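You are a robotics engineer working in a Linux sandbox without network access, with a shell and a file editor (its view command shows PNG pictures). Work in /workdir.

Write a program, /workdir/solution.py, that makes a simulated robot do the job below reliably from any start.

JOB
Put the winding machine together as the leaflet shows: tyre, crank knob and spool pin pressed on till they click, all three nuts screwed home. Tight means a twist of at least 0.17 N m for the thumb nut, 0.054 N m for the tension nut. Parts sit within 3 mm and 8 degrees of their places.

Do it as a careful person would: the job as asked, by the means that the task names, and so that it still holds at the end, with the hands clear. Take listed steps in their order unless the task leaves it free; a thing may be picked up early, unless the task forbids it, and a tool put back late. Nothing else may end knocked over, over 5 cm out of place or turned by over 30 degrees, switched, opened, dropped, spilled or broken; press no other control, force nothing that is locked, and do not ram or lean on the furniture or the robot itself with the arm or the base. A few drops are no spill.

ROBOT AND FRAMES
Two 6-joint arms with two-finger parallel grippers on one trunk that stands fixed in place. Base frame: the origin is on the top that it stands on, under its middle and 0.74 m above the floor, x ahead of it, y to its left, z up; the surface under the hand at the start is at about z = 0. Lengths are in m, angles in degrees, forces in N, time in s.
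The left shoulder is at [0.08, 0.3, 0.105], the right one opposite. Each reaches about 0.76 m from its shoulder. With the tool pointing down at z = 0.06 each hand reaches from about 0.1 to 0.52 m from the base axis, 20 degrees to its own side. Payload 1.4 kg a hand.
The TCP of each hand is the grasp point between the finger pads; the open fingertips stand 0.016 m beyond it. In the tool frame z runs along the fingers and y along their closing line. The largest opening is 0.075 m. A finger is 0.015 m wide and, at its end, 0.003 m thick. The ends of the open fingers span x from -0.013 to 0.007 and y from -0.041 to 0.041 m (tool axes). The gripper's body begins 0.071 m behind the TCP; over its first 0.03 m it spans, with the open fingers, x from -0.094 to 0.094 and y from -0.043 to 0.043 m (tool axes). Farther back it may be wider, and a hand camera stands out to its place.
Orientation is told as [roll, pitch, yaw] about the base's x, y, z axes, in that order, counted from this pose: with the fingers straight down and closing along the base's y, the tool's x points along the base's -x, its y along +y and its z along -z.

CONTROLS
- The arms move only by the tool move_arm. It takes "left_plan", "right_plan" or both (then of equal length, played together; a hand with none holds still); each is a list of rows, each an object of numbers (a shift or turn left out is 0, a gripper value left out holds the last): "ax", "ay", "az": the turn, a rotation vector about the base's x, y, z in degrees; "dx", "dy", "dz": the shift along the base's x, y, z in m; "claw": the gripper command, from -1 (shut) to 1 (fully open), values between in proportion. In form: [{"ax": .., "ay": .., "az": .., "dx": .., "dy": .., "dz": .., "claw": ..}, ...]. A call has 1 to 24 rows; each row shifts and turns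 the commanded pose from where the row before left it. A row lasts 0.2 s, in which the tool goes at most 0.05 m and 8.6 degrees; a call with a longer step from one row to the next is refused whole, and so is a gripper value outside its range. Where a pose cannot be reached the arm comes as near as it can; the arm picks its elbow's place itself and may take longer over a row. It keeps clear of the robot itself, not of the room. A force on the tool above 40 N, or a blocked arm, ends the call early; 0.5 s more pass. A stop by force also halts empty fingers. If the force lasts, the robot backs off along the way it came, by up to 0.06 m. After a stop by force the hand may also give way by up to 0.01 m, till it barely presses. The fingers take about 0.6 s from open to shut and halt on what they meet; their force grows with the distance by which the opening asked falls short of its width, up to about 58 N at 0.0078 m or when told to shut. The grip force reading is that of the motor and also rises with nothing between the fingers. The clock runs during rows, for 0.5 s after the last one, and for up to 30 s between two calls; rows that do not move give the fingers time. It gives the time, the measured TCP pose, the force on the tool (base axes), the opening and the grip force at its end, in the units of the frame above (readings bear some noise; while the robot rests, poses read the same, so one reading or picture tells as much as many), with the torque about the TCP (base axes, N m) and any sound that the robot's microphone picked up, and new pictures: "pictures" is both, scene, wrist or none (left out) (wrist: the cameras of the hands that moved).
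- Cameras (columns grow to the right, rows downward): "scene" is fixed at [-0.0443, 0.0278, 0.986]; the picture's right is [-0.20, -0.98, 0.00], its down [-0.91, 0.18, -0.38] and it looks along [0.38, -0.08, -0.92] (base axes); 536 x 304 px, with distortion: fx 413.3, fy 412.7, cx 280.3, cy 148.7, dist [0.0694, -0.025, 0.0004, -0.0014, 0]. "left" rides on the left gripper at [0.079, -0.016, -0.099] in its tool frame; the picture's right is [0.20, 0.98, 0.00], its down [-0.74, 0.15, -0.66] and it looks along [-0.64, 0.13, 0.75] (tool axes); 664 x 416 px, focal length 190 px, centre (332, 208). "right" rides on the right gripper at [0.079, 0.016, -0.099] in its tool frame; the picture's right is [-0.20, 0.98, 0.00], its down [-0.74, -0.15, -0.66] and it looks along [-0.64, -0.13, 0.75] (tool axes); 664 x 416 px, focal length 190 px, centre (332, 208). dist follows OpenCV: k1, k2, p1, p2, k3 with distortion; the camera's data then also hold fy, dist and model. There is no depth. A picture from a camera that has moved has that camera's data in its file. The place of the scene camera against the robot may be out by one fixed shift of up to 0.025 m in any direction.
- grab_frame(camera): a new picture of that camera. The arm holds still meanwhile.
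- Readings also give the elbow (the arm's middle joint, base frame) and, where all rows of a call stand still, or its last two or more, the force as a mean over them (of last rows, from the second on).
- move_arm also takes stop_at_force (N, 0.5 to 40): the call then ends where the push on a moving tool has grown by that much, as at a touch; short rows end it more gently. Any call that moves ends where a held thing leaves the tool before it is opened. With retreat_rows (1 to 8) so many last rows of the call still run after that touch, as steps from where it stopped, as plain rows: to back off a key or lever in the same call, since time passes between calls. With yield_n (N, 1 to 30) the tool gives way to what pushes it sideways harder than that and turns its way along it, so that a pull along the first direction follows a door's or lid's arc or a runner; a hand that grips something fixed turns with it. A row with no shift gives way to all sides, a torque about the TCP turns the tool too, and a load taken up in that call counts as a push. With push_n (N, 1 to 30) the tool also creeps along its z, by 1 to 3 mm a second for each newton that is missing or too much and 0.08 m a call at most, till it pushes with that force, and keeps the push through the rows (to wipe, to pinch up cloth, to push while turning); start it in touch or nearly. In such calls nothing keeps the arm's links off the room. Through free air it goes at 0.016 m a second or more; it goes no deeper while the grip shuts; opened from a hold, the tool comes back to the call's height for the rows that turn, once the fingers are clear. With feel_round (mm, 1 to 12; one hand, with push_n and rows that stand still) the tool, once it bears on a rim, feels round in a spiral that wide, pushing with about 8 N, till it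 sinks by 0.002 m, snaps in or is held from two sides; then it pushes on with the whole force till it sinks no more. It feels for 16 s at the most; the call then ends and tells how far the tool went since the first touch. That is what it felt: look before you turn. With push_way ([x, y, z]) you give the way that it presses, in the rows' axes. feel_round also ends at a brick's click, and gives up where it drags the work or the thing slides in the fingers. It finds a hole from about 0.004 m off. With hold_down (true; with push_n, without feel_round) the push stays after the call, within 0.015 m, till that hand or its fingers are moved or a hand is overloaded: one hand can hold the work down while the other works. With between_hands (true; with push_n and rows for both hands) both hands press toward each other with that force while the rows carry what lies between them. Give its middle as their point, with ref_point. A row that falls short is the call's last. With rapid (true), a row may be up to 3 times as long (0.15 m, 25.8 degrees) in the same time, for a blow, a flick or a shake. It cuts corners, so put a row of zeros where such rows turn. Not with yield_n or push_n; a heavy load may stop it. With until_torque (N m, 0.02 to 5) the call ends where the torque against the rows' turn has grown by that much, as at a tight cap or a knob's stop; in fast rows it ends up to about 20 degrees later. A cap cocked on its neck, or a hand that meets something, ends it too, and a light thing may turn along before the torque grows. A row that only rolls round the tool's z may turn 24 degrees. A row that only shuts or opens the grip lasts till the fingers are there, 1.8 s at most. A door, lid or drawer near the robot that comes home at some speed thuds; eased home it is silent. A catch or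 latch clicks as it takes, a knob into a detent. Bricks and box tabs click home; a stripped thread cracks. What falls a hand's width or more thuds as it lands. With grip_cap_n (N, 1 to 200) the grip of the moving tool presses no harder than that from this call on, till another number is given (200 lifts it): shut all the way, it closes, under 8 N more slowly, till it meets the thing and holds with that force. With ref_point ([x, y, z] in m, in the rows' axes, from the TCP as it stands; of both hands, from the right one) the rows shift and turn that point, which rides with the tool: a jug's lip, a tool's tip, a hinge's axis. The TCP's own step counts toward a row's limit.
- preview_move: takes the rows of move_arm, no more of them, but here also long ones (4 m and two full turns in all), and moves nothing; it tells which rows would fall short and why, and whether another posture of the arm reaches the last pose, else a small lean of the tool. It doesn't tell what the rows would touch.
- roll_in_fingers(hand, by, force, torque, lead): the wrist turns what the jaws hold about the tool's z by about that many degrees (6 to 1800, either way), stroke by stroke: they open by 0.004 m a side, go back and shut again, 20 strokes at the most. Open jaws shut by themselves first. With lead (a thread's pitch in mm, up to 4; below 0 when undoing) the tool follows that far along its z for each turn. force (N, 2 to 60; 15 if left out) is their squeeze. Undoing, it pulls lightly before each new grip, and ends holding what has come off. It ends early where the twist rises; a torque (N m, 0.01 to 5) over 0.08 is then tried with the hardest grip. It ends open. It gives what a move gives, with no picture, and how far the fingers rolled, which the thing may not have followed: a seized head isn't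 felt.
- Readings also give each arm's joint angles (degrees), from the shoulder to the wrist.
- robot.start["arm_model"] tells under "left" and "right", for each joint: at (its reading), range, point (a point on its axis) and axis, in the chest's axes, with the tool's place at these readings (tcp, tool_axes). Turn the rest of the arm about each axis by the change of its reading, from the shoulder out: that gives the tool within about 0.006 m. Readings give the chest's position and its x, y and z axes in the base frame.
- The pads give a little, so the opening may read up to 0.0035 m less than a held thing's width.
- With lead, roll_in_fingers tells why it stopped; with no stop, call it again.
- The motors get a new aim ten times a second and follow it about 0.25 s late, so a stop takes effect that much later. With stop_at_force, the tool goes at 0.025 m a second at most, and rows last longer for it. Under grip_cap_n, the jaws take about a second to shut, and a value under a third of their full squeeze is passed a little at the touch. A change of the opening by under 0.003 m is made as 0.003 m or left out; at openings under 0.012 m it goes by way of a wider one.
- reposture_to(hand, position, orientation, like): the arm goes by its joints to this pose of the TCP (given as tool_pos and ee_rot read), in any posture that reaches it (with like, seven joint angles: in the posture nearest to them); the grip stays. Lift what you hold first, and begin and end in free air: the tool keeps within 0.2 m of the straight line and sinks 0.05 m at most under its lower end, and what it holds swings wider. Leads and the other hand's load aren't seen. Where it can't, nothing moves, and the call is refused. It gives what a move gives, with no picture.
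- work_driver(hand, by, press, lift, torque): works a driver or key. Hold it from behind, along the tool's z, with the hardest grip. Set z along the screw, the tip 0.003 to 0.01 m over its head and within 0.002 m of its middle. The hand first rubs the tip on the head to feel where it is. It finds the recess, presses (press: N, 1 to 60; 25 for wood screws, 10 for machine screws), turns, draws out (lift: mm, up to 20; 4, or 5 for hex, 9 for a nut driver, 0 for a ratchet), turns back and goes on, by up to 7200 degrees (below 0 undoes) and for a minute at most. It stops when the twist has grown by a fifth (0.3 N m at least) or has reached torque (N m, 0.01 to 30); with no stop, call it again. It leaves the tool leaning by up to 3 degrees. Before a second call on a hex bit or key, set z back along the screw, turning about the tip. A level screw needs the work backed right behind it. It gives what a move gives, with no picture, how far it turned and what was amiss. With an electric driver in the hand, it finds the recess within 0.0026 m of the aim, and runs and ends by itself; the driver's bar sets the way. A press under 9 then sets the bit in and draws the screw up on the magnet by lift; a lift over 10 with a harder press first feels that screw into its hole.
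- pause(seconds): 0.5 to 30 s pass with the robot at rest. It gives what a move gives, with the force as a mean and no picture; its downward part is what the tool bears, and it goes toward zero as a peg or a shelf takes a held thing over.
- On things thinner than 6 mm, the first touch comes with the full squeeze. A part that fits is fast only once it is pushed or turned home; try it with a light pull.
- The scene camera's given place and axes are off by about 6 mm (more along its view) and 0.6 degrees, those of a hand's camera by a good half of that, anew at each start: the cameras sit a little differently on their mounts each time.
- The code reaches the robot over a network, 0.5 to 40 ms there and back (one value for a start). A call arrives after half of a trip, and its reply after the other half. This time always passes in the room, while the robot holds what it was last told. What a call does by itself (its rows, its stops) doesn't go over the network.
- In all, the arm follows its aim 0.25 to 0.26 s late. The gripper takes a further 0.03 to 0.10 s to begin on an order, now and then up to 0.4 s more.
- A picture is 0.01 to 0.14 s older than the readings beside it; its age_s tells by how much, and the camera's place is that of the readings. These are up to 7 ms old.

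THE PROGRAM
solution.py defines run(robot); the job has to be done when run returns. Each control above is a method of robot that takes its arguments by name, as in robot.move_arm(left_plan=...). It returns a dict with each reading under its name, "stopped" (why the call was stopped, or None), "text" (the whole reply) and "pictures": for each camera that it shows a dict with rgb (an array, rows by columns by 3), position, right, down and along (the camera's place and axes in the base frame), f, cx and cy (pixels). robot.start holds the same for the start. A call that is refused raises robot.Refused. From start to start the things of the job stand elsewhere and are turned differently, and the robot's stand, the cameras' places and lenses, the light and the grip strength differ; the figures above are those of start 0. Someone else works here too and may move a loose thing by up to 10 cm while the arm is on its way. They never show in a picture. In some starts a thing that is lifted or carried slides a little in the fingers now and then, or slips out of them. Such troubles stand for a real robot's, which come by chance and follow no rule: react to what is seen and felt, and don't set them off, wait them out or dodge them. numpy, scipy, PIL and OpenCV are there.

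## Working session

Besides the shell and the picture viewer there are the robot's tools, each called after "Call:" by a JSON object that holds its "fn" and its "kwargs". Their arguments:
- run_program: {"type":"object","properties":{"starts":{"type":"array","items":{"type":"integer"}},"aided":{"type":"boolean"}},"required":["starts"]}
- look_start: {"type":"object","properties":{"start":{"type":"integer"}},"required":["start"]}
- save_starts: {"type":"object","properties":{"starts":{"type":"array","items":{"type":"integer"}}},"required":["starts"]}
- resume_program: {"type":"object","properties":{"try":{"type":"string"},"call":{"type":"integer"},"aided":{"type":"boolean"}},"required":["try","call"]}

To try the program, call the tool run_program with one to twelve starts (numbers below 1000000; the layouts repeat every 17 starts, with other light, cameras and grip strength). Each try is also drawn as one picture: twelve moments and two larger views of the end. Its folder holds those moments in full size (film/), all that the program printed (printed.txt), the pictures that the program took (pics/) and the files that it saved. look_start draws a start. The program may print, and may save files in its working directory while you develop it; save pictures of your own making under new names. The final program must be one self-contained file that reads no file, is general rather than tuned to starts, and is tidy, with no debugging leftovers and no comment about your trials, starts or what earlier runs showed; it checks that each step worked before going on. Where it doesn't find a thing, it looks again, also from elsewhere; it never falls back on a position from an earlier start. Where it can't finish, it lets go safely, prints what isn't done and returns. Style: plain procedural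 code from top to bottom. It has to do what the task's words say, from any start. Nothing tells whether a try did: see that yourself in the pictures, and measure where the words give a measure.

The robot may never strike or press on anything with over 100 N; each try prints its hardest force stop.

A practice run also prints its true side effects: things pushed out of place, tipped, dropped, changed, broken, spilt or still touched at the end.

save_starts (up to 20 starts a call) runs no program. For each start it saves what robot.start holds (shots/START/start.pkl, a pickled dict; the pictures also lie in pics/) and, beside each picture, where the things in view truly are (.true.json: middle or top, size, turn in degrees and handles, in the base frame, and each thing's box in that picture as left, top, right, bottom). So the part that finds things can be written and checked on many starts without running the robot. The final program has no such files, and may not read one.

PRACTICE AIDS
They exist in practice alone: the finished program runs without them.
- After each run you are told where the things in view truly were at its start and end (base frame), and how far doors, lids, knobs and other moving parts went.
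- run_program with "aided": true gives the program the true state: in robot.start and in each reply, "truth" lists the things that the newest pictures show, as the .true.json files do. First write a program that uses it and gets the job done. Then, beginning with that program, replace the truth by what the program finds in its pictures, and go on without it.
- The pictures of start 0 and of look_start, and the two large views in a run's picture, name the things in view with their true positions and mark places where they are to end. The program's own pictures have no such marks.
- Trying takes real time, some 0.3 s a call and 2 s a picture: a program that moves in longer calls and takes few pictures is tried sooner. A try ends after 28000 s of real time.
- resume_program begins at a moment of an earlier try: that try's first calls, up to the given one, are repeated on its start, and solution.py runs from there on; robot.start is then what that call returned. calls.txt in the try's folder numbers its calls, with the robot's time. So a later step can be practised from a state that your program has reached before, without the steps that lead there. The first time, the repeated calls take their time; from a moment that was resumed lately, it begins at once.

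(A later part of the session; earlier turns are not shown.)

```bash
cd /workdir; cat src/p3*.py src/p4*.py src/p5*.py
```

```text
def pixels(shot, points):
    local = (points - shot['pose'][:3, 3]) @ shot['pose'][:3, :3]
    return local[..., :2] / np.maximum(local[..., 2:], 1e-4) * shot['f'] + shot['centre']


def sample(image, uv, how=cv2.INTER_LINEAR):
    return cv2.remap(image, uv.astype(np.float32), None, how)


def in_picture(shot, uv, margin=3):
    height, width = shot['image'].shape[:2]
    return (uv[..., 0] > margin) & (uv[..., 1] > margin) & (uv[..., 0] < width - margin) & (uv[..., 1] < height - margin)


def visible_edges(shot, body, T, screens=()):
    """The body's edges in a shot: world points, pixels, normals in the picture, outline flags."""
    eye = shot['pose'][:3, 3]
    points, ways, outline = contour(body, carry(inv(T), eye))
    points, ways = carry(T, points), ways @ T[:3, :3].T
    uv = pixels(shot, points)
    keep = in_picture(shot, uv)
    for screen, where in screens:
        back = inv(where)
        keep[keep] = ~hidden(screen, carry(back, points[keep]), carry(back, eye), -0.6 * MM)
    tangent = unit(pixels(shot, points + 0.1 * MM * ways) - uv)
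    return points[keep], uv[keep], np.c_[tangent[:, 1], -tangent[:, 0]][keep], outline[keep]


def edge_offsets(shot, uv, normal, reach):
    """How far along each normal the likeliest edge lies, and how clear it is (0 to 1)."""
    s = np.arange(-round(4 * reach) - 2, round(4 * reach) + 3) / 2
    spots = uv[:, None] + s[:, None] * normal[:, None]
    gx, gy = (np.float32(sample(shot[key], spots, cv2.INTER_CUBIC)) / 64 for key in ('gx', 'gy'))
    nx, ny = normal.T.astype(np.float32)[:, :, None, None]
    across, along = ((gx * nx + gy * ny) ** 2).sum(2), ((gx * ny - gy * nx) ** 2).sum(2)
    clear = np.maximum(across - along, 0) / (across + along + shot['noise'])
    left, middle, right = (np.sqrt(across[:, k:k + len(s) - 2]) for k in range(3))
    peak = (middle >= left) & (middle >= right)
    merit = peak * clear[:, 1:-1] * np.sqrt(middle) * np.exp(-0.5 * (s[1:-1] / reach) ** 2)
    rows, best = np.arange(len(uv)), merit.argmax(1)
    left, middle, right = left[rows, best], middle[rows, best], right[rows, best]
    offset = s[best + 1] + np.clip(0.25 * (right - left) / np.maximum(2 * middle - left - right, 1e-6), -0.25, 0.25)
    return offset, (merit[rows, best] > 0) * clear[rows, best + 1]


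def pixel_gradient(shot, points, normal):
    """Pixels along the normal per metre that a point moves."""
    R = shot['pose'][:3, :3]
    local = (points - shot['pose'][:3, 3]) @ R
    return np.c_[normal, -np.sum(normal * local[:, :2], 1) / local[:, 2]] * shot['f'] / local[:, 2:] @ R.T


def develop(picture):
    """A picture with its colour gradients, and per pixel the direction (as a double angle) of a sharp edge there."""
    smooth = cv2.GaussianBlur(np.float32(picture['rgb']), (0, 0), 0.5)
    gx, gy = (cv2.Scharr(smooth, cv2.CV_32F, *order, scale=1 / 32) for order in ((1, 0), (0, 1)))
    xx, yy, xy = (np.einsum('ijk,ijk->ij', a, b) for a, b in ((gx, gx), (gy, gy), (gx, gy)))
    noise = 8 * float(np.percentile((xx + yy)[::4, ::4], 35)) + 4
    slope = np.sqrt(xx + yy)
    ridge = np.clip(3 * (slope - 0.85 * cv2.GaussianBlur(slope, (0, 0), 1.5)) / (slope + noise ** 0.5), 0, 1)
    edges = np.dstack([xx - yy, 2 * xy]) * (ridge / (xx + yy + noise / 4))[..., None]
    return dict(image=np.array(picture['rgb'], np.uint8), gx=np.int16(64 * gx), gy=np.int16(64 * gy), noise=noise, edges=edges,
                f=picture['f'], centre=np.array([picture['cx'], picture['cy']]) - 0.5)


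def agreement(shot, body, T, screens, shifts, most=1000):
    """For each shift of a body, how much of its edges lies along the picture's; and how much there is to see."""
    points, _, normal, outline = visible_edges(shot, body, T, screens)
    if len(points) < 4:
        return np.zeros(len(shifts)), 0
    every = 1 + len(points) // most
    points, normal, worth = points[::every], normal[::every], np.where(outline, 1, 0.6)[::every] * every
    wanted = np.c_[normal[:, 0] ** 2 - normal[:, 1] ** 2, 2 * normal[:, 0] * normal[:, 1]] * worth[:, None]
    R, eye = shot['pose'][:3, :3], shot['pose'][:3, 3]
    lens = np.array([[shot['f'], 0, 0], [0, shot['f'], 0], [*shot['centre'], 1]])
    u, v, depth = (np.add.outer(a, b) for a, b in zip(np.float32(shifts @ R @ lens).T, np.float32((points - eye) @ R @ lens).T))
    field = cv2.remap(shot['edges'], u / depth, v / depth, cv2.INTER_LINEAR)
    return field.reshape(len(shifts), -1) @ np.float32(wanted.ravel()), worth.sum()


def grid(x, y, z=0, step=0.6):
    """Shifts up to so many millimetres either way."""
    ticks = [np.arange(-round(reach / step), round(reach / step) + 1) * step * MM for reach in (x, y, z)]
    return np.stack(np.meshgrid(*ticks), -1).reshape(-1, 3)


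def search(views, poses, shifts):
    """Of the poses, each with any of the shifts, the one whose edges agree best with the views; and how well."""
    best = -1, poses[0]
    for T in poses:
        scores = [agreement(shot, body, T @ on, screens, shifts) for shot, body, on, screens in views]
        merit = sum(score for score, _ in scores) / (sum(count for _, count in scores) + 8)
        if merit.max() > best[0]:
            best = merit.max(), frame(shifts[merit.argmax()]) @ T
    return best[1], best[0]


def edge_terms(shot, body, T, reach, screens):
    """Normal equations for the twist of a body that lays its edges on the picture's, and the share that lie on them."""
    points, uv, normal, outline = visible_edges(shot, body, T, screens)
    if len(points) < 4:
        return np.zeros((6, 6)), np.zeros(6), np.zeros(2)
    offset, clear = edge_offsets(shot, uv, normal, reach)
    gradient = pixel_gradient(shot, points, normal)
    rates = np.c_[gradient, cross(points - T[:3, 3], gradient)]
    scatter = max(0.45, reach / 2)
    worth = np.where(outline, 1, 0.4)
    weight = worth * clear / (scatter + offset ** 2 / scatter) ** 2
    return rates.T @ (rates * weight[:, None]), rates.T @ (weight * offset), np.array([worth @ (clear / (1 + offset ** 2)), worth.sum()])


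def settle(views, T, spread, reaches=(3, 2, 1.5, 1, 1), guess=None, wobble=None):
    """Fits a pose to the edges in views (shot, body, pose of the body on T, screens); spread is its prior covariance.

    Gives the pose, the information that the edges hold on it, and the share of them that were found."""
    pose = T if guess is None else guess
    for reach in reaches:
        info, pull, found = np.zeros((6, 6)), np.zeros(6), np.zeros(2)
        for shot, body, on, screens in views:
            H, b, share = edge_terms(shot, body, pose @ on, reach, screens)
            lever = screws(np.tile(pose[:3, 3], (3, 1)), np.eye(3), (pose @ on)[:3, 3])
            lever = np.c_[np.eye(6)[:, :3], lever]
            H, b = lever.T @ H @ lever, lever.T @ b
            soften = np.eye(6) if wobble is None else np.linalg.inv(np.eye(6) + H @ wobble)
            info, pull, found = info + soften @ H, pull + soften @ b, found + share
        moved = twist_between(T, pose)
        pose = nudged(T, spread @ np.linalg.solve(np.eye(6) + info @ spread, pull + info @ moved))
    return pose, info, found[0] / (found[1] + 3)


def screws(points, axes, about):
    """As columns, the twists about a point that unit turns round the given axes cause."""
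    return np.r_[cross(axes, about - points).T, axes.T]


def spread_of(shift, tilt):
    """A pose covariance from deviations along (mm) and about (degrees) the three axes."""
    return np.diag(np.r_[np.broadcast_to(shift, 3) * MM, np.radians(np.broadcast_to(tilt, 3))] ** 2)


def greenness(image):
    red, green = np.float32(image[..., 0]), np.float32(image[..., 1])
    return (green - red) / (green + red + 20)


def green_only(shot):
    """The shot with nothing in it but the base's green."""
    mask = np.clip((cv2.GaussianBlur(greenness(shot['image']), (0, 0), 1) - 0.04) * 12, 0, 1) * 200
    return dict(shot, **develop(dict(rgb=np.dstack([mask, mask]), f=shot['f'], cx=shot['centre'][0] + 0.5, cy=shot['centre'][1] + 0.5)))
JOINTS = [0, 1, 3, 4, 5, 6]
DOWN = np.diag([-1.0, 1, -1])
BACKLASH = np.radians(0.08)
ARM_ERRORS = np.r_[[6 * MM] * 3, np.radians([1] * 3), np.radians([2.5] * 6), [3 * MM] * 3, np.radians([0.3] * 3)]
JOINT_NOISE = np.radians(0.1)
cell = dict(clicks=0)


def tool_reading(reply, hand):
    return frame(reply[hand + '_tool_pos'], Rotation.from_euler('xyz', reply[hand + '_ee_rot'], degrees=True).as_matrix() @ DOWN)


def camera_reading(picture):
    return frame(picture['position'], Rotation.from_matrix(np.c_[picture['right'], picture['down'], picture['along']]).as_matrix())


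def new_arm(start, hand):
    model, chest = start['arm_model'][hand], np.array(start['chest position'])
    at = np.radians(model['at'])[JOINTS]
    return dict(hand=hand, side=1 if hand == 'left' else -1, at=at, q=at, slack=np.zeros(6), errors=np.zeros(18),
                limits=np.radians(model['range'])[JOINTS] + np.radians([1, -1]),
                points=np.array(model['point'])[JOINTS] + chest, axes=unit(np.array(model['axis'])[JOINTS]),
                tool=frame(model['tcp'] + chest, Rotation.from_matrix(np.transpose(model['tool_axes'])).as_matrix()),
                mount=inv(tool_reading(start, hand)) @ camera_reading(start['pictures'][hand]),
                aim=tool_reading(start, hand), load=None, width=start[hand + '_width'],
                covariance=np.diag(ARM_ERRORS ** 2), sightings=[], mount_terms=(np.zeros((6, 6)), np.zeros(6)))


def chain(arm, q, root=np.eye(4)):
    """The tool's pose at these joint angles, with a point on each joint's axis and its direction."""
    T, points, axes = root, [], []
    for point, axis, angle in zip(arm['points'], arm['axes'], q - arm['at']):
        points.append(T[:3, :3] @ point + T[:3, 3])
        axes.append(T[:3, :3] @ axis)
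        R = cv2.Rodrigues(angle * axis)[0]
        T = T @ frame(point - R @ point, R)
    return T @ arm['tool'], np.array(points), np.array(axes)


def true_chain(arm, q):
    """The same with the arm's errors as far as they have been learnt."""
    return chain(arm, q + arm['errors'][6:12], nudged(np.eye(4), arm['errors'][:6], arm['points'][0]))


def joints_now(arm):
    return arm['q'] - BACKLASH * arm['slack']


def tool_now(arm):
    return true_chain(arm, joints_now(arm))[0]


def camera_on_tool(arm):
    return nudged(arm['mount'], arm['errors'][12:])


def solve(arm, T, q, model=true_chain):
    """Joint angles within their limits that put the tool at T, its place before its bearing; and what is left over."""
    weight = np.array([1, 1, 1, 0.03, 0.03, 0.03])
    low, high = arm['limits'].T
    for _ in range(30):
        pose, points, axes = model(arm, q)
        miss, rates = twist_between(pose, T), screws(points, axes, pose[:3, 3]) * weight[:, None]
        free = np.ones(6, bool)
        for _ in range(2):
            step = np.linalg.solve((rates * free).T @ (rates * free) + 1e-7 * np.eye(6), (rates * free).T @ (miss * weight))
            free &= ~((q <= low) & (step < 0) | (q >= high) & (step > 0))
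        if abs(step).max() < 1e-4:
            break
        q = np.clip(q + step * min(1, 0.5 / abs(step).max()), low, high)
    return q, miss


def take_readings(reply):
    cell['clicks'] += bool(re.search('heard:.*(snap|click)', reply['text']))
    for hand, arm in cell['arms'].items():
        rough = np.radians(reply[hand + '_joint angles'])[JOINTS]
        pose, points, axes = chain(arm, rough)
        weight = np.array([1, 1, 1, 0.06, 0.06, 0.06])
        rates = screws(points, axes, pose[:3, 3]) * weight[:, None]
        q = rough + np.linalg.solve(rates.T @ rates + 0.06 ** 2 * np.eye(6), rates.T @ (twist_between(pose, tool_reading(reply, hand)) * weight))
        arm['slack'] = np.clip(arm['slack'] + (q - arm['q']) / 0.004, -1, 1)
        arm.update(q=q, reading=tool_reading(reply, hand), width=reply[hand + '_width'], force=np.array(reply[hand + '_force']))
    return reply


def camera_rates(arm, q, about):
    """The camera's pose, and its twists about a point per unit of each of the arm's errors."""
    tool, points, axes = true_chain(arm, q)
    camera = tool @ camera_on_tool(arm)
    root, eye, turned = np.tile(arm['points'][0], (3, 1)), np.tile(camera[:3, 3], (3, 1)), tool[:3, :3]
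    return camera, np.c_[np.eye(6)[:, :3], screws(root, np.eye(3), about), screws(points, axes, about),
                         np.r_[turned, 0 * turned], screws(eye, turned.T, about)]


def calibrate():
    """Fits both arms' errors, and the places where the base has stood, to all sightings of the base."""
    arms, places = list(cell['arms'].values()), cell['places']
    size = 36 + 3 * len(places)
    for _ in range(2):
        H = np.diag(np.r_[ARM_ERRORS ** -2, ARM_ERRORS ** -2, np.full(size - 36, 100.0)])
        b = -np.diag(H) * np.r_[arms[0]['errors'], arms[1]['errors'], np.zeros(size - 36)]
        for k, arm in enumerate(arms):
            mount = slice(18 * k + 12, 18 * k + 18)
            info, seen = arm['mount_terms']
            H[mount, mount] += info
            b[mount] += info @ (seen - arm['errors'][12:])
            for q, index, camera_on_base, info in arm['sightings']:
                base = places[index]
                camera, rates = camera_rates(arm, q, base[:3, 3])
                miss = twist_between(camera, base @ camera_on_base, base[:3, 3])
                axes = np.kron(np.eye(2), base[:3, :3])
                info = axes @ info @ axes.T
                info = np.linalg.solve(np.eye(6) + info @ rates[:, 6:12] @ rates[:, 6:12].T * JOINT_NOISE ** 2, info)
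                info = info / (1 + miss @ info @ miss / 40)
                row = np.zeros((6, size))
                row[:, 18 * k:18 * k + 18], row[:, 36 + 3 * index:39 + 3 * index] = rates, -np.eye(6)[:, [0, 1, 5]]
                H, b = H + row.T @ info @ row, b + row.T @ info @ miss
        covariance = np.linalg.inv(H)
        step = covariance @ b
        for k, arm in enumerate(arms):
            own = np.r_[18 * k:18 * k + 18, size - 3:size]
            arm.update(errors=arm['errors'] + step[18 * k:18 * k + 18], covariance=covariance[np.ix_(own, own)])
        for index, (x, y, yaw) in enumerate(step[36:].reshape(-1, 3)):
            places[index] = nudged(places[index], np.array([x, y, 0, 0, 0, yaw]))


def finger_frames(tool, width):
    return [(FINGERS[side], tool @ frame((0, side * width / 2, 0))) for side in (1, -1)]


def shot_from(arm, picture):
    shot = develop(picture)
    q = joints_now(arm)
    tool = true_chain(arm, q)[0]
    return dict(shot, arm=arm, q=q, tool=tool, pose=tool @ camera_on_tool(arm), hand=finger_frames(tool, arm['width']) + [(PALM, tool)])


def look(arm):
    return shot_from(arm, cell['robot'].grab_frame(camera=arm['hand'])['pictures'][arm['hand']])


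def measure_mount(arm, shot):
    """Learns how the camera sits on the hand from the outline of the open fingers."""
    shot = dict(shot, pose=arm['mount'])
    steps = np.arange(-10, 11) * MM
    shifts = np.stack(np.meshgrid(steps, steps, steps), -1).reshape(-1, 3)
    fingers = finger_frames(np.eye(4), arm['width'])
    upper = [(shape(loft((-200, box(-70, 20, -70, 70)), (-42, box(-70, 20, -70, 70)), step=200)), np.eye(4))]
    merit = np.zeros(len(shifts))
    for body, T in fingers:
        points, _, normal, outline = visible_edges(shot, body, T, upper)
        uv = pixels(shot, points[outline] + shifts[:, None])
        across = sample(shot['gx'], uv).sum(2) * normal[outline, 0] + sample(shot['gy'], uv).sum(2) * normal[outline, 1]
        merit += np.sqrt(abs(across)).sum(1)
    eye = frame(arm['mount'][:3, 3])
    views = [(shot, body, inv(eye) @ T, upper) for body, T in fingers]
    pose, info, found = settle(views, eye, spread_of(3, 0.3), (2, 1.5, 1, 1, 1), frame(shifts[merit.argmax()]) @ eye)
    seen = -twist_between(eye, pose)
    arm['mount_terms'] = (np.linalg.solve(np.eye(6) + info @ spread_of(0.2, 0.2), info), seen)
    arm['errors'][12:] = seen
    return found


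def base_spread(shot):
    """How far off the base may appear in a shot, as a covariance."""
    arm = shot['arm']
    rates = camera_rates(arm, shot['q'], cell['places'][-1][:3, 3])[1]
    both = np.c_[rates, -np.eye(6)[:, [0, 1, 5]]]
    return both @ arm['covariance'] @ both.T + rates[:, 6:12] @ rates[:, 6:12].T * JOINT_NOISE ** 2


def sight_base(shot, screens=(), guess=None):
    """Finds the base near where it should be in a shot, and learns from it. Gives its pose in that shot, or None."""
    base, spread = cell['places'][-1], base_spread(shot)
    screens = shot['hand'] + list(screens)
    doubt = np.sqrt(np.trace(spread[:3, :3]) + 0.01 * np.trace(spread[3:, 3:]))
    guesses = [base if guess is None else guess]
    if doubt > 2 * MM:
        guesses.append(settle([(green_only(shot), DECK_TOP, np.eye(4), screens)], base, 4 * spread, (20, 14, 10, 6, 3, 2), guesses[0])[0])
    fits = [settle([(shot, BASE, np.eye(4), screens)], base, 4 * spread, guess=guess) for guess in guesses]
    pose, info, found = max(fits, key=lambda fit: fit[2])
    shot['found'] = found  #D
    if found < 0.35:
        return None
    axes = np.kron(np.eye(2), pose[:3, :3])
    shot['arm']['sightings'].append((shot['q'], len(cell['places']) - 1, inv(pose) @ shot['pose'], axes.T @ info @ axes / 4))
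    return pose
ROW_KEYS = ('dx', 'dy', 'dz', 'ax', 'ay', 'az')


def pointing(place, yaw, lean=0):
    """A tool pose with the fingers down and the camera looking toward the yaw; a lean swings the tips that way."""
    return frame(place, turn(Z, yaw) @ turn(Y, -lean) @ DOWN)


def bearing_from(arm, place):
    x, y = (place - arm['points'][0])[:2]
    return np.degrees(np.arctan2(y, x))


def posture(arm, T):
    """Joint angles for a pose, and by how many degrees the tool's bearing falls short (180 if its place does)."""
    q, miss = solve(arm, T, np.radians([-bearing_from(arm, T[:3, 3]), 20, 100, 60, 90, 0]))
    return q, np.degrees(np.linalg.norm(miss[3:])) if np.linalg.norm(miss[:3]) < 4 * MM else 180


def claw(width):
    return float(np.clip(width / 0.0375 - 1, -1, 1))


def send(arm, rows, **options):
    """Plays rows, and keeps track of the pose that they command."""
    for k in range(0, len(rows), 24):
        reply = take_readings(cell['robot'].move_arm(**{arm['hand'] + '_plan': rows[k:k + 24]}, **options))
        short = re.search(r'as far as the arm can: row (\d+)', reply['text'])
        for row in rows[k:k + (int(short[1]) if short else 24)]:
            step = [row.get(key, 0) for key in ROW_KEYS]
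            arm['aim'] = nudged(arm['aim'], np.r_[step[:3], np.radians(step[3:])])
        if reply['stopped'] or 'now the measured one' in reply['text']:
            arm['aim'] = arm['reading']
        if reply['stopped'] or short:
            break
    return reply


def row_between(A, B):
    step = twist_between(A, B)
    return dict(zip(ROW_KEYS, np.r_[step[:3], np.degrees(step[3:])].tolist()))


def rows_needed(arm, start, end):
    """The step between two postures, in rows."""
    step = twist_between(chain(arm, start)[0], chain(arm, end)[0])
    return max(np.linalg.norm(step[:3]) / 0.049, np.linalg.norm(step[3:]) / np.radians(8.5))


def sweep(arm, start, end, pace):
    """Postures from one to another, a row apart: round the arm's foot, the height changing evenly."""
    foot = true_chain(arm, start)[1][0]
    ends = [true_chain(arm, q)[0] for q in (start, end)]
    polar = np.array([[np.hypot(*(T[:2, 3] - foot[:2])), np.arctan2(*(T[1::-1, 3] - foot[1::-1])), T[2, 3]] for T in ends])
    way = np.linalg.norm((polar[1] - polar[0]) * [1, polar[:, 0].max(), 1])
    count = int(np.ceil(max(way / pace, np.linalg.norm(twist_between(*ends)[3:]) / np.radians(7.5), 0.01)))
    for _ in range(4):
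        path = [start]
        for share in np.arange(1, count) / count:
            q = start + share * (end - start)
            radius, angle, height = polar[0] + share * (polar[1] - polar[0])
            place = foot[0] + radius * np.cos(angle), foot[1] + radius * np.sin(angle), height
            path.append(solve(arm, frame(place, true_chain(arm, q)[0][:3, :3]), q)[0])
        steps = list(zip(path, path[1:] + [end]))
        longest = max(rows_needed(arm, *step) for step in steps)
        if longest < 1:
            break
        count = int(count * min(longest, 1.3)) + 1
    return [q for a, b in steps for q in np.linspace(a, b, 2 if rows_needed(arm, a, b) < 1 else int(abs(b - a).sum() / 0.06) + 2)[1:]]


def rows_through(arm, goals, pace=0.045):
    """The rows that take the tool through poses, each reached as nearly as the arm can."""
    path = [joints_now(arm)]
    for T in goals:
        path += path[-1:] * (len(path) > 1) + sweep(arm, path[-1], posture(arm, T)[0], pace)
    poses = [chain(arm, q)[0] for q in path]
    return [row_between(*pair) for pair in zip(poses, poses[1:])]


def glide(arm, goals, pace=0.045, width=None, **options):
    rows = rows_through(arm, goals, pace)
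    if width is not None:
        rows[0]['claw'] = claw(width)
    return send(arm, rows, **options)


def reachable(arm, T):
    """Whether the arm gets to a pose, and keeps clear of the robot there."""
    q, short = posture(arm, T)
    if short > 1.5:
        return False
    easy = pointing(polar(arm, arm['side'] * bearing_from(arm, T[:3, 3]), 0.28, 0.1), bearing_from(arm, T[:3, 3]))
    poses = [chain(arm, angles)[0] for angles in (joints_now(arm), posture(arm, easy)[0], q)]
    reply = cell['robot'].preview_move(**{arm['hand'] + '_plan': [row_between(*pair) for pair in zip(poses, poses[1:])]})
    return 'row 2' not in str(reply.get(arm['hand'] + ' hand would fall short'))


def raised(T, mm):
    return shift_of(Z * mm * MM) @ T


def polar(arm, bearing, radius, height):
    """A place round the arm's foot; bearings count away from the other arm."""
    return np.r_[(arm['points'][0] + radius * turn(Z, bearing * arm['side'])[:, 0])[:2], height]


def radius_from(arm, place):
    return np.linalg.norm((place - arm['points'][0])[..., :2], axis=-1)


def shift_of(way):
    return frame(np.array(way, float))


def travel(arm, T, height=0.11, **options):
    """Goes to a pose by way of a safe height."""
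    here = tool_now(arm)
    goals = [shift_of(Z * (height - pose[2, 3])) @ pose for pose in (here, T) if pose[2, 3] < height - 3 * MM]
    return glide(arm, goals + [T], **options)


def arrive(arm, T, within=1.0 * MM, tries=4):
    """Corrects the last move until the tool is there."""
    for _ in range(tries):
        miss = twist_between(tool_now(arm), T)
        if np.linalg.norm(miss * [1, 1, 0.6, 0.04, 0.04, 0.02]) < within:
            break
        if glide(arm, [T])['stopped']:
            break
    return np.linalg.norm(twist_between(tool_now(arm), T)[:3]) < 3 * within


def set_jaws(arm, width, **options):
    return send(arm, [dict(claw=claw(width))], **options)


def push(arm, force, rows, **options):
    """Creeps straight down until the tool bears on something with a force."""
    here = joints_now(arm)
    lower = solve(arm, raised(tool_now(arm), -20), here)[0]
    way = unit(chain(arm, lower)[0][:3, 3] - chain(arm, here)[0][:3, 3])
    return send(arm, rows, push_n=force, push_way=way.tolist(), **options)


def ease_off(arm):
    """Takes the push out of the arm, without lifting the tool."""
    height = tool_now(arm)[2, 3]
    for _ in range(4):
        if arm['force'][2] < 2.5 or tool_now(arm)[2, 3] > height + 5 * MM:
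            break
        glide(arm, [raised(tool_now(arm), 0.8 * arm['force'][2])], 0.01)


def go_up(arm, mm):
    above = raised(tool_now(arm), mm)
    glide(arm, [above], 0.012)
    if tool_now(arm)[2, 3] < above[2, 3] - 5 * MM and posture(arm, above)[1] < 10:
        glide(arm, [above], 0.012)


def roll_to(arm, angle, pace=23.5, width=None, **options):
    """Rolls the wrist alone to an angle, after setting the jaws."""
    before, by = arm['reading'][:3, 2], np.degrees(arm['q'][5]) - angle
    if before @ arm['aim'][:3, 2] < np.cos(np.radians(4)):
        arm['aim'] = arm['reading']
    count = int(abs(by) / pace) + 1
    rows = [dict(zip(ROW_KEYS[3:], (arm['aim'][:3, 2] * by / count).tolist()))] * count
    reply = send(arm, ([] if width is None else [dict(claw=claw(width))]) + rows, **options)
    # A roll about a wrong axis tips the tool, which tells where the commanded axis really lies.
    if width is not None and abs(by) > 90:
        arm['aim'] = nudged(arm['aim'], np.r_[0, 0, 0, cross(before, arm['reading'][:3, 2]) / 2])
    print('  roll tip', np.degrees(cross(before, arm['reading'][:3, 2])), 'lag', np.degrees(cross(arm['reading'][:3, 2], arm['aim'][:3, 2])), 'j6 %.0f' % np.degrees(arm['q'][5]))  #D
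    return reply


def still(count):
    return [{} for _ in range(int(np.clip(count, 1, 24)))]
```

```bash
cd /workdir; cat src/p6*.py src/p7*.py
```

```text
GROUND_STEP = 4 * MM
GROUND = np.dstack(np.meshgrid(np.arange(0, 0.62, GROUND_STEP), np.arange(-0.62, 0.62, GROUND_STEP), 0))
PINS = shape(*[post(name, 2.9, top) for name, top in (('first', 53), ('second', 53), ('spindle', 29.2), ('wheel', 29.2), ('tension', 44.6))])
CALIBRATION_STATIONS = [(-45, 0.24, 0.17, 0), (-60, 0.3, 0.13, 25), (-75, 0.24, 0.13, 0), (-45, 0.34, 0.11, 0), (-20, 0.33, 0.13, 0),
                        (-10, 0.26, 0.22, 20), (15, 0.24, 0.15, 0), (-30, 0.2, 0.12, -15), (-40, 0.38, 0.2, 25), (-30, 0.3, 0.11, -15)]


def yaw_of(T):
    return np.degrees(np.arctan2(T[1, 0], T[0, 0]))


def wrapped(degrees, period=360):
    return (degrees + period / 2) % period - period / 2


def unscreened(shot, points):
    """Which points lie in a shot and are not behind the hand."""
    eye = shot['pose'][:3, 3]
    free = in_picture(shot, pixels(shot, points))
    for body, T in shot['hand']:
        free[free] = ~hidden(body, carry(inv(T), points[free]), carry(inv(T), eye), -2 * MM)
    return free


def ground_map(shot, image, height):
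    """An image of a shot laid out on the ground, and where the shot shows that ground."""
    points = GROUND + height * MM * Z
    return sample(image, pixels(shot, points)), unscreened(shot, points.reshape(-1, 3)).reshape(points.shape[:2])


def spot_rectangle(evidence, halves):
    """Where on the ground the evidence fills a rectangle and stops at its sides, and how well."""
    around = np.dstack(np.meshgrid(*[np.arange(-48, 49) * GROUND_STEP / MM] * 2))
    best = -1, None
    for yaw in range(-90, 90, 3):
        outside = (abs(around @ turn(Z, yaw)[:2, :2]) - halves).max(2)
        kernel = (outside < 20) * np.where(outside < 0, 1, -1) / np.sum(outside < 0)
        merit = cv2.filter2D(np.float32(evidence), -1, kernel, borderType=cv2.BORDER_CONSTANT)
        if merit.max() > best[0]:
            best = merit.max(), frame(GROUND.reshape(-1, 3)[merit.argmax()], turn(Z, yaw))
    return best[1], best[0]


def spot_base(shot):
    """Where a shot shows a green plate of the base's size, either way round; None if nowhere."""
    green, seen = ground_map(shot, greenness(shot['image']), DECK)
    pose, merit = spot_rectangle(seen * np.where(green > 0.07, 1, -0.3), DECK_OUTLINE[2])
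    return pose if merit > 0.3 else None


def fitted_bodies():
    return [(BODIES[thing['name']], thing['pose']) for thing in cell['things'] if thing['fitted']]


def move_base(T):
    """Notes that the base, with all that is on it, now stands at T."""
    T = frame(T[:3, 3] * [1, 1, 0], turn(Z, yaw_of(T)))
    for thing in cell['things']:
        if thing['fitted']:
            thing['pose'] = T @ inv(cell['places'][-1]) @ thing['pose']
    cell['places'].append(T)


def right_way_round(shot, rough):
    """The base's pose in a shot, told from its half turn by the posts or else by how it stood before; None if nothing tells."""
    spread = spread_of(15, (4, 4, 6))
    pose = settle([(green_only(shot), DECK_TOP, np.eye(4), shot['hand'])], rough, spread, (10, 6, 4, 3, 2))[0]
    fits = [settle([(shot, BASE, np.eye(4), shot['hand'])], pose @ frame(R=turn(Z, yaw)), spread)[0] for yaw in (0, 180)]
    merits = [search([(shot, PINS, np.eye(4), shot['hand'])], [fit], grid(2, 2, 0, 1))[1] for fit in fits]
    if max(merits) > min(merits) + 0.1 and not fitted_bodies():
        return fits[np.argmax(merits)]
    return max(fits, key=lambda fit: fit[:3, 0] @ cell['places'][-1][:3, 0]) if cell['places'] else None


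def station_pose(arm, station, target):
    """The tool at a station (bearing, radius, height, lean), turned so that a target shows beside the fingers."""
    place = polar(arm, *station[:3])
    ahead = bearing_from(arm, place)
    toward = np.degrees(np.arctan2(*(target - place + 0.03 * turn(Z, ahead)[:, 0])[1::-1]))
    aside = np.clip(250 * (np.linalg.norm((target - place)[:2]) - 0.06), 0, 40) * (1 if station[0] % 2 else -1)
    return pointing(place, ahead + np.clip(wrapped(toward + aside - ahead), -100, 100), station[3])


def find_base(arm):
    """Looks for the base from one station after another, and notes where it stands."""
    for station in CALIBRATION_STATIONS:
        travel(arm, station_pose(arm, station, np.array([0.3, 0, 0])))
        shot = look(arm)
        rough = spot_base(shot)
        pose = None if rough is None else right_way_round(shot, rough)
        if pose is not None:
            move_base(pose)
            calibrate()
            if sight_base(shot, fitted_bodies(), pose) is not None:
                calibrate()
                return True
    return False


def learn_arm(arm, stations):
    """Pictures the base from many postures, to learn how the arm differs from its readings."""
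    for station in stations:
        travel(arm, station_pose(arm, station, cell['places'][-1][:3, 3]))
        shot = look(arm)
        rough = None if arm['sightings'] else spot_base(shot)
        pose = sight_base(shot, guess=None if rough is None else right_way_round(shot, rough))
        print('learn', shot['found'], None if pose is None else twist_between(cell['places'][-1], pose) * [1e3, 1e3, 1e3, 57, 57, 57])  #D
        calibrate()
    return len(arm['sightings']) > 4
TILE = 60
KEYED = ('bar', 'crank')
REVERSIBLE = ('tyre', 'spacer', 'disc', 'bobbin', 'spool')
ON_STANDS = ('bar', 'disc')
USUAL_TILTS = {'tension nut': (35,), 'thumb nut': (35,), 'spacer': (30, 60, 90), 'knob': (70, 90), 'spool pin': (80, 100)}
FALLEN_TILTS = (25, 50, 75, 90, 105, 140, 180)
SURVEY_STATIONS = [(-80, 0.18, 0.13, 70), (-70, 0.18, 0.13, 0), (-35, 0.18, 0.13, 0), (0, 0.18, 0.13, 0), (10, 0.18, 0.13, -70), (35, 0.18, 0.13, 0),
                   (25, 0.28, 0.13, 0), (0, 0.28, 0.13, 0), (-25, 0.28, 0.13, 0), (-50, 0.28, 0.13, 0),
                   (-35, 0.36, 0.115, 0), (-15, 0.36, 0.115, 0), (0, 0.36, 0.115, 0), (15, 0.36, 0.115, 0)]


def middle_of(body):
    return (body['edges'][:, :3].min(0) + body['edges'][:, :3].max(0)) / 2


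def filling(body):
    """Points spread through a body."""
    points = middle_of(body) + grid(*np.ptp(body['edges'][:, :3], axis=0) / 2 / MM, 2.3)
    return points[depth_in(body, points) > 0]


FILLINGS = {name: filling(body) for name, body in BODIES.items()}


def place_of(name, T):
    return carry(T, middle_of(BODIES[name]))


def tilt_of(T):
    return np.degrees(np.arccos(np.clip(T[2, 2], -1, 1)))


def levelled(T):
    """T turned by the least angle that makes its axis upright."""
    return frame(T[:3, 3], turn(unit(cross(T[:3, 2], Z)), tilt_of(T)) @ T[:3, :3])


def ground_blend(shots, images, height):
    """One map of the ground from an image of each shot, the nearer shots counting more."""
    total, weights = 0, 1e-9
    for shot, image in zip(shots, images):
        values, seen = ground_map(shot, image, height)
        weight = cv2.erode(np.float32(seen), np.ones((3, 3))) * (0.25 / np.linalg.norm(GROUND - shot['pose'][:3, 3], axis=2)) ** 6
        total, weights = total + weight * values, weights + weight
    return total / weights, weights > 0.1


def nearest_shots(shots, place, count):
    """The shots that show a place best."""
    around = place * [1, 1, 0] + grid(15, 15, 0, 15) + 10 * MM * Z
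    worth = [unscreened(shot, around).mean() ** 2 / np.linalg.norm(place - shot['pose'][:3, 3]) for shot in shots]
    return [shots[k] for k in np.argsort(worth)[::-1][:count] if worth[k] > max(1.5, 0.55 * max(worth))]


def find_tray(shots, side):
    """The grey tray on one side of the base, as (body, pose); None if there is none."""
    images = (np.float32(shot['image']) for shot in shots)
    warmth, seen = ground_blend(shots, ((image[..., 0] - image[..., 2]) / (image.sum(2) + 30) for image in images), TRAY_FLOOR)
    near = seen & (GROUND[..., 0] > 0.1) & (GROUND[..., 0] < 0.5) & (side * (GROUND[..., 1] - cell['places'][-1][1, 3]) > 0.05)
    threshold = np.mean(np.percentile(warmth[near], [8, 70]))
    fits = []
    for body in TRAYS:
        rough, merit = spot_rectangle(near * np.where(warmth < threshold, 1, -0.5), body['edges'][:, :2].max(0) / MM - 5)
        views = [(shot, body, np.eye(4), shot['hand']) for shot in nearest_shots(shots, rough[:3, 3], 5)]
        if merit > 0.3 and views:
            pose, _, found = settle(views, rough, spread_of((5, 5, 1), (0.2, 0.2, 3)), (5, 3, 2, 1.5), wobble=spread_of(1, 0.2))
            fits.append((found, body, pose))
    if not fits:
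        return None
    _, body, pose = max(fits, key=lambda fit: fit[0])
    return body, frame(pose[:3, 3] * [1, 1, 0], turn(Z, yaw_of(pose)))


def floor_at(places):
    """The height of whatever surface lies at each place."""
    height = np.zeros(len(places))
    for body, T in cell['trays']:
        height[(abs(carry(inv(T), places)[:, :2]) < body['edges'][:, :2].max(0) - 3 * MM).all(1)] = TRAY_FLOOR * MM
    height[(abs(carry(inv(cell['places'][-1]), places)[:, :2]) < np.array(DECK_OUTLINE[2]) * MM).all(1)] = DECK * MM
    return height


def colour_match(shot, name, points):
    """How like a part's colour the shot is at each point (0 to 1): by brightness, red to green and green to blue."""
    if 'light' not in shot:
        shot['light'] = np.median(shot['image'][::6, ::6]) + 8
    colour = sample(shot['image'], pixels(shot, points)[None])[0] + 8.0
    traits = np.log(np.c_[colour.mean(1) / shot['light'], colour[:, :2] / colour[:, 1:]])
    usual, scatter = COLOURS[name]
    return np.exp(-0.5 * np.sum(((traits - usual) / scatter) ** 2, 1))


def likeness(shots, name, T, screens=()):
    """How well shots bear out a part at a pose, by its edges and its colour."""
    scores, counts, matches = 0, 30, []
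    for shot in shots:
        score, count = agreement(shot, BODIES[name], T, shot['hand'] + list(screens), grid(1, 1, 0, 0.5))
        points = carry(T, FILLINGS[name][::1 + len(FILLINGS[name]) // 150])
        points = points[unscreened(shot, points)]
        scores, counts = scores + score.max(), counts + count
        matches += list(colour_match(shot, name, points)) if len(points) else []
    return scores / counts * min(1, 2 * np.mean(matches or [0]))


def attitudes(name, tilts):
    """A part's poses at these tilts and all bearings, its middle over the origin and its lowest point level with it."""
    body = BODIES[name]
    points = body['edges'][:, :3] - middle_of(body)
    for tilt in tilts:
        lean = turn(X if name in KEYED else Y, tilt)
        leant = points @ lean.T
        swing = np.hypot(*leant[:, :2].T).max() * (1 if name in KEYED else np.sin(np.radians(tilt)))
        span = 180 if name == 'bar' or name in REVERSIBLE and tilt == 90 else 360
        for yaw in np.linspace(0, span, int(np.radians(span) * swing / (5 * MM)) + 1, endpoint=False):
            yield frame(-leant[:, 2].min() * Z, turn(Z, yaw) @ lean) @ frame(-middle_of(body))


def softened(shots):
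    return [dict(shot, edges=cv2.GaussianBlur(shot['edges'], (0, 0), 0.9)) for shot in shots]


def tiles_round(shots, middle, reach):
    """Square patches of ground round a place, each with the shots that show it best."""
    soft = softened(shots)
    tiles = [(place, nearest_shots(soft, place, 2)) for place in middle * [1, 1, 0] + grid(*reach, 0, TILE)]
    return [tile for tile in tiles if tile[1]]


def on_open_table(place):
    """Whether a place lies ahead of the robot's feet and short of the leaflet."""
    back = max((carry(T, body['edges'][:, :3])[:, 0].max() for body, T in cell['trays']), default=0.5)
    feet = min(radius_from(arm, place) for arm in cell['arms'].values())
    return 0.05 < place[0] < back + 0.06 and feet > 0.065 and np.linalg.norm(place) > 0.1


def scan(tiles, name, tilts, reach=TILE / 2):
    """The poses on the tiles that suit a part's edges best, the likeliest first."""
    body, poses, results = BODIES[name], list(attitudes(name, tilts)), []
    for place, shots in tiles:
        shifts = grid(reach, reach, 0, 2)
        shifts[:, 2] = floor_at(place + shifts)
        shifts = np.vstack([shifts, shifts + 7 * MM * Z]) if name in ON_STANDS else shifts
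        colour = np.mean([np.maximum(*[colour_match(shot, name, place + shifts + z * MM * Z) for z in (3, 9)]) for shot in shots], 0)
        if np.sum(colour > 0.3) < 6:
            continue
        merits = []
        for T in poses:
            scores = [agreement(shot, body, frame(place) @ T, shot['hand'], shifts, 90) for shot in shots]
            merits.append(sum(score for score, _ in scores) / (sum(count for _, count in scores) + 30))
        merits = np.array(merits) * np.minimum(1, 0.6 + colour)
        for _ in range(2):
            k, i = np.unravel_index(merits.argmax(), merits.shape)
            results.append((merits[k, i], place + shifts[i], frame(place + shifts[i]) @ poses[k]))
            merits[:, np.linalg.norm(shifts - shifts[i], axis=1) < 14 * MM] = -1
    kept = []
    for result in sorted(results, key=lambda result: -result[0]):
        if on_open_table(result[1]) and all(np.linalg.norm(result[1] - other[1]) > 14 * MM for other in kept):
            kept.append(result)
    return [T for _, _, T in kept]


def examine(shots, name, rough):
    """Fits a part to the shots from a rough pose; gives how well they bear it out, and the pose."""
    body = BODIES[name]
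    rims = [tray for tray in cell['trays'] if by_rim(tray, place_of(name, rough))]
    views = [(shot, body, np.eye(4), shot['hand'] + rims) for shot in shots]
    centre = frame(middle_of(body))
    centred = [(shot, body, inv(centre), screens) for shot, _, _, screens in views]
    starts = [rough]
    if name in KEYED or name in ('knob', 'spool pin') and tilt_of(rough) > 60:
        starts.append(nudged(rough, np.r_[0, 0, 0, 0, 0, np.pi], place_of(name, rough)))
    if name == 'wheel':
        starts = [rough @ frame(R=turn(Z, yaw)) for yaw in (0, 22, 45, 67)]
    fits = []
    for T in starts:
        if name == 'bar':
            T = settle(views, T, spread_of(3, (0, 0, 3)), (2.5, 2, 1.5), wobble=spread_of(0.6, 0.2))[0]
            T = search(views, [T], grid(24, 0, 0, 0.8) @ T[:3, :3].T)[0]
        free = settle(centred, T @ centre, spread_of(3, 10), (2.5, 2, 1.5, 1, 1), wobble=spread_of(0.6, 0.2))[0]
        fits.append((1 if rims or tilt_of(free) > 65 else 0.75, free @ inv(centre)))
        if tilt_of(free) < 20 or tilt_of(T) < 1:
            level = T if tilt_of(T) < 1 else levelled(free) @ inv(centre)
            fits.append((1.1, settle(views, level, spread_of(2, (0, 0, 8)), (2, 1.5, 1, 1), wobble=spread_of(0.6, 0.2))[0]))
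    return max(((favour * likeness(shots, name, T, rims), T) for favour, T in fits), key=lambda fit: fit[0])


def by_rim(tray, place):
    return abs((abs(carry(inv(tray[1]), place)[:2]) - tray[0]['edges'][:, :2].max(0)).max()) < 25 * MM


def sightings_of(shots, tiles, name, tilts, most):
    """The places on the tiles where a part may lie, level or at these tilts; the likeliest first."""
    options = []
    for rough in scan(tiles, name, (0,))[:most] + (scan(tiles, name, tilts)[:most] if tilts else []):
        merit, T = examine(nearest_shots(shots, place_of(name, rough), 3), name, rough)
        options.append(dict(name=name, pose=T, merit=merit, place=place_of(name, T)))
    return sorted(options, key=lambda option: -option['merit'])


def identify(shots, tiles, names):
    """Tells which of the named parts lie where on the tiles: a list of things, each with its name and pose."""
    options = [option for name in dict.fromkeys(names)
               for option in sightings_of(shots, tiles, name, USUAL_TILTS.get(name), 2 if name in ('bar', 'wheel') else 5)
               if floor_at(option['place'][None])[0] < DECK * MM]
    spots = []
    for option in sorted(options, key=lambda option: -option['merit']):
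        option['spot'] = next((k for k, spot in enumerate(spots) if np.linalg.norm((spot - option['place'])[:2]) < 12 * MM), len(spots))
        spots += [option['place']] * (option['spot'] == len(spots))
    merits, best = np.zeros((len(names), len(spots))), {}
    for option in sorted(options, key=lambda option: option['merit']):
        merits[np.array(names) == option['name'], option['spot']] = option['merit']
        best[option['name'], option['spot']] = option
    cell['options'] = options  #D
    return [best[names[row], spot] for row, spot in zip(*linear_sum_assignment(-merits)) if merits[row, spot] > 0.15]


def survey(arm):
    """Shots of all the ground in front of an arm."""
    shots = []
    for bearing, radius, height, aside in SURVEY_STATIONS:
        travel(arm, pointing(polar(arm, bearing, radius, height), arm['side'] * (bearing + aside)), width=0)
        shots.append(look(arm))
    return shots
```

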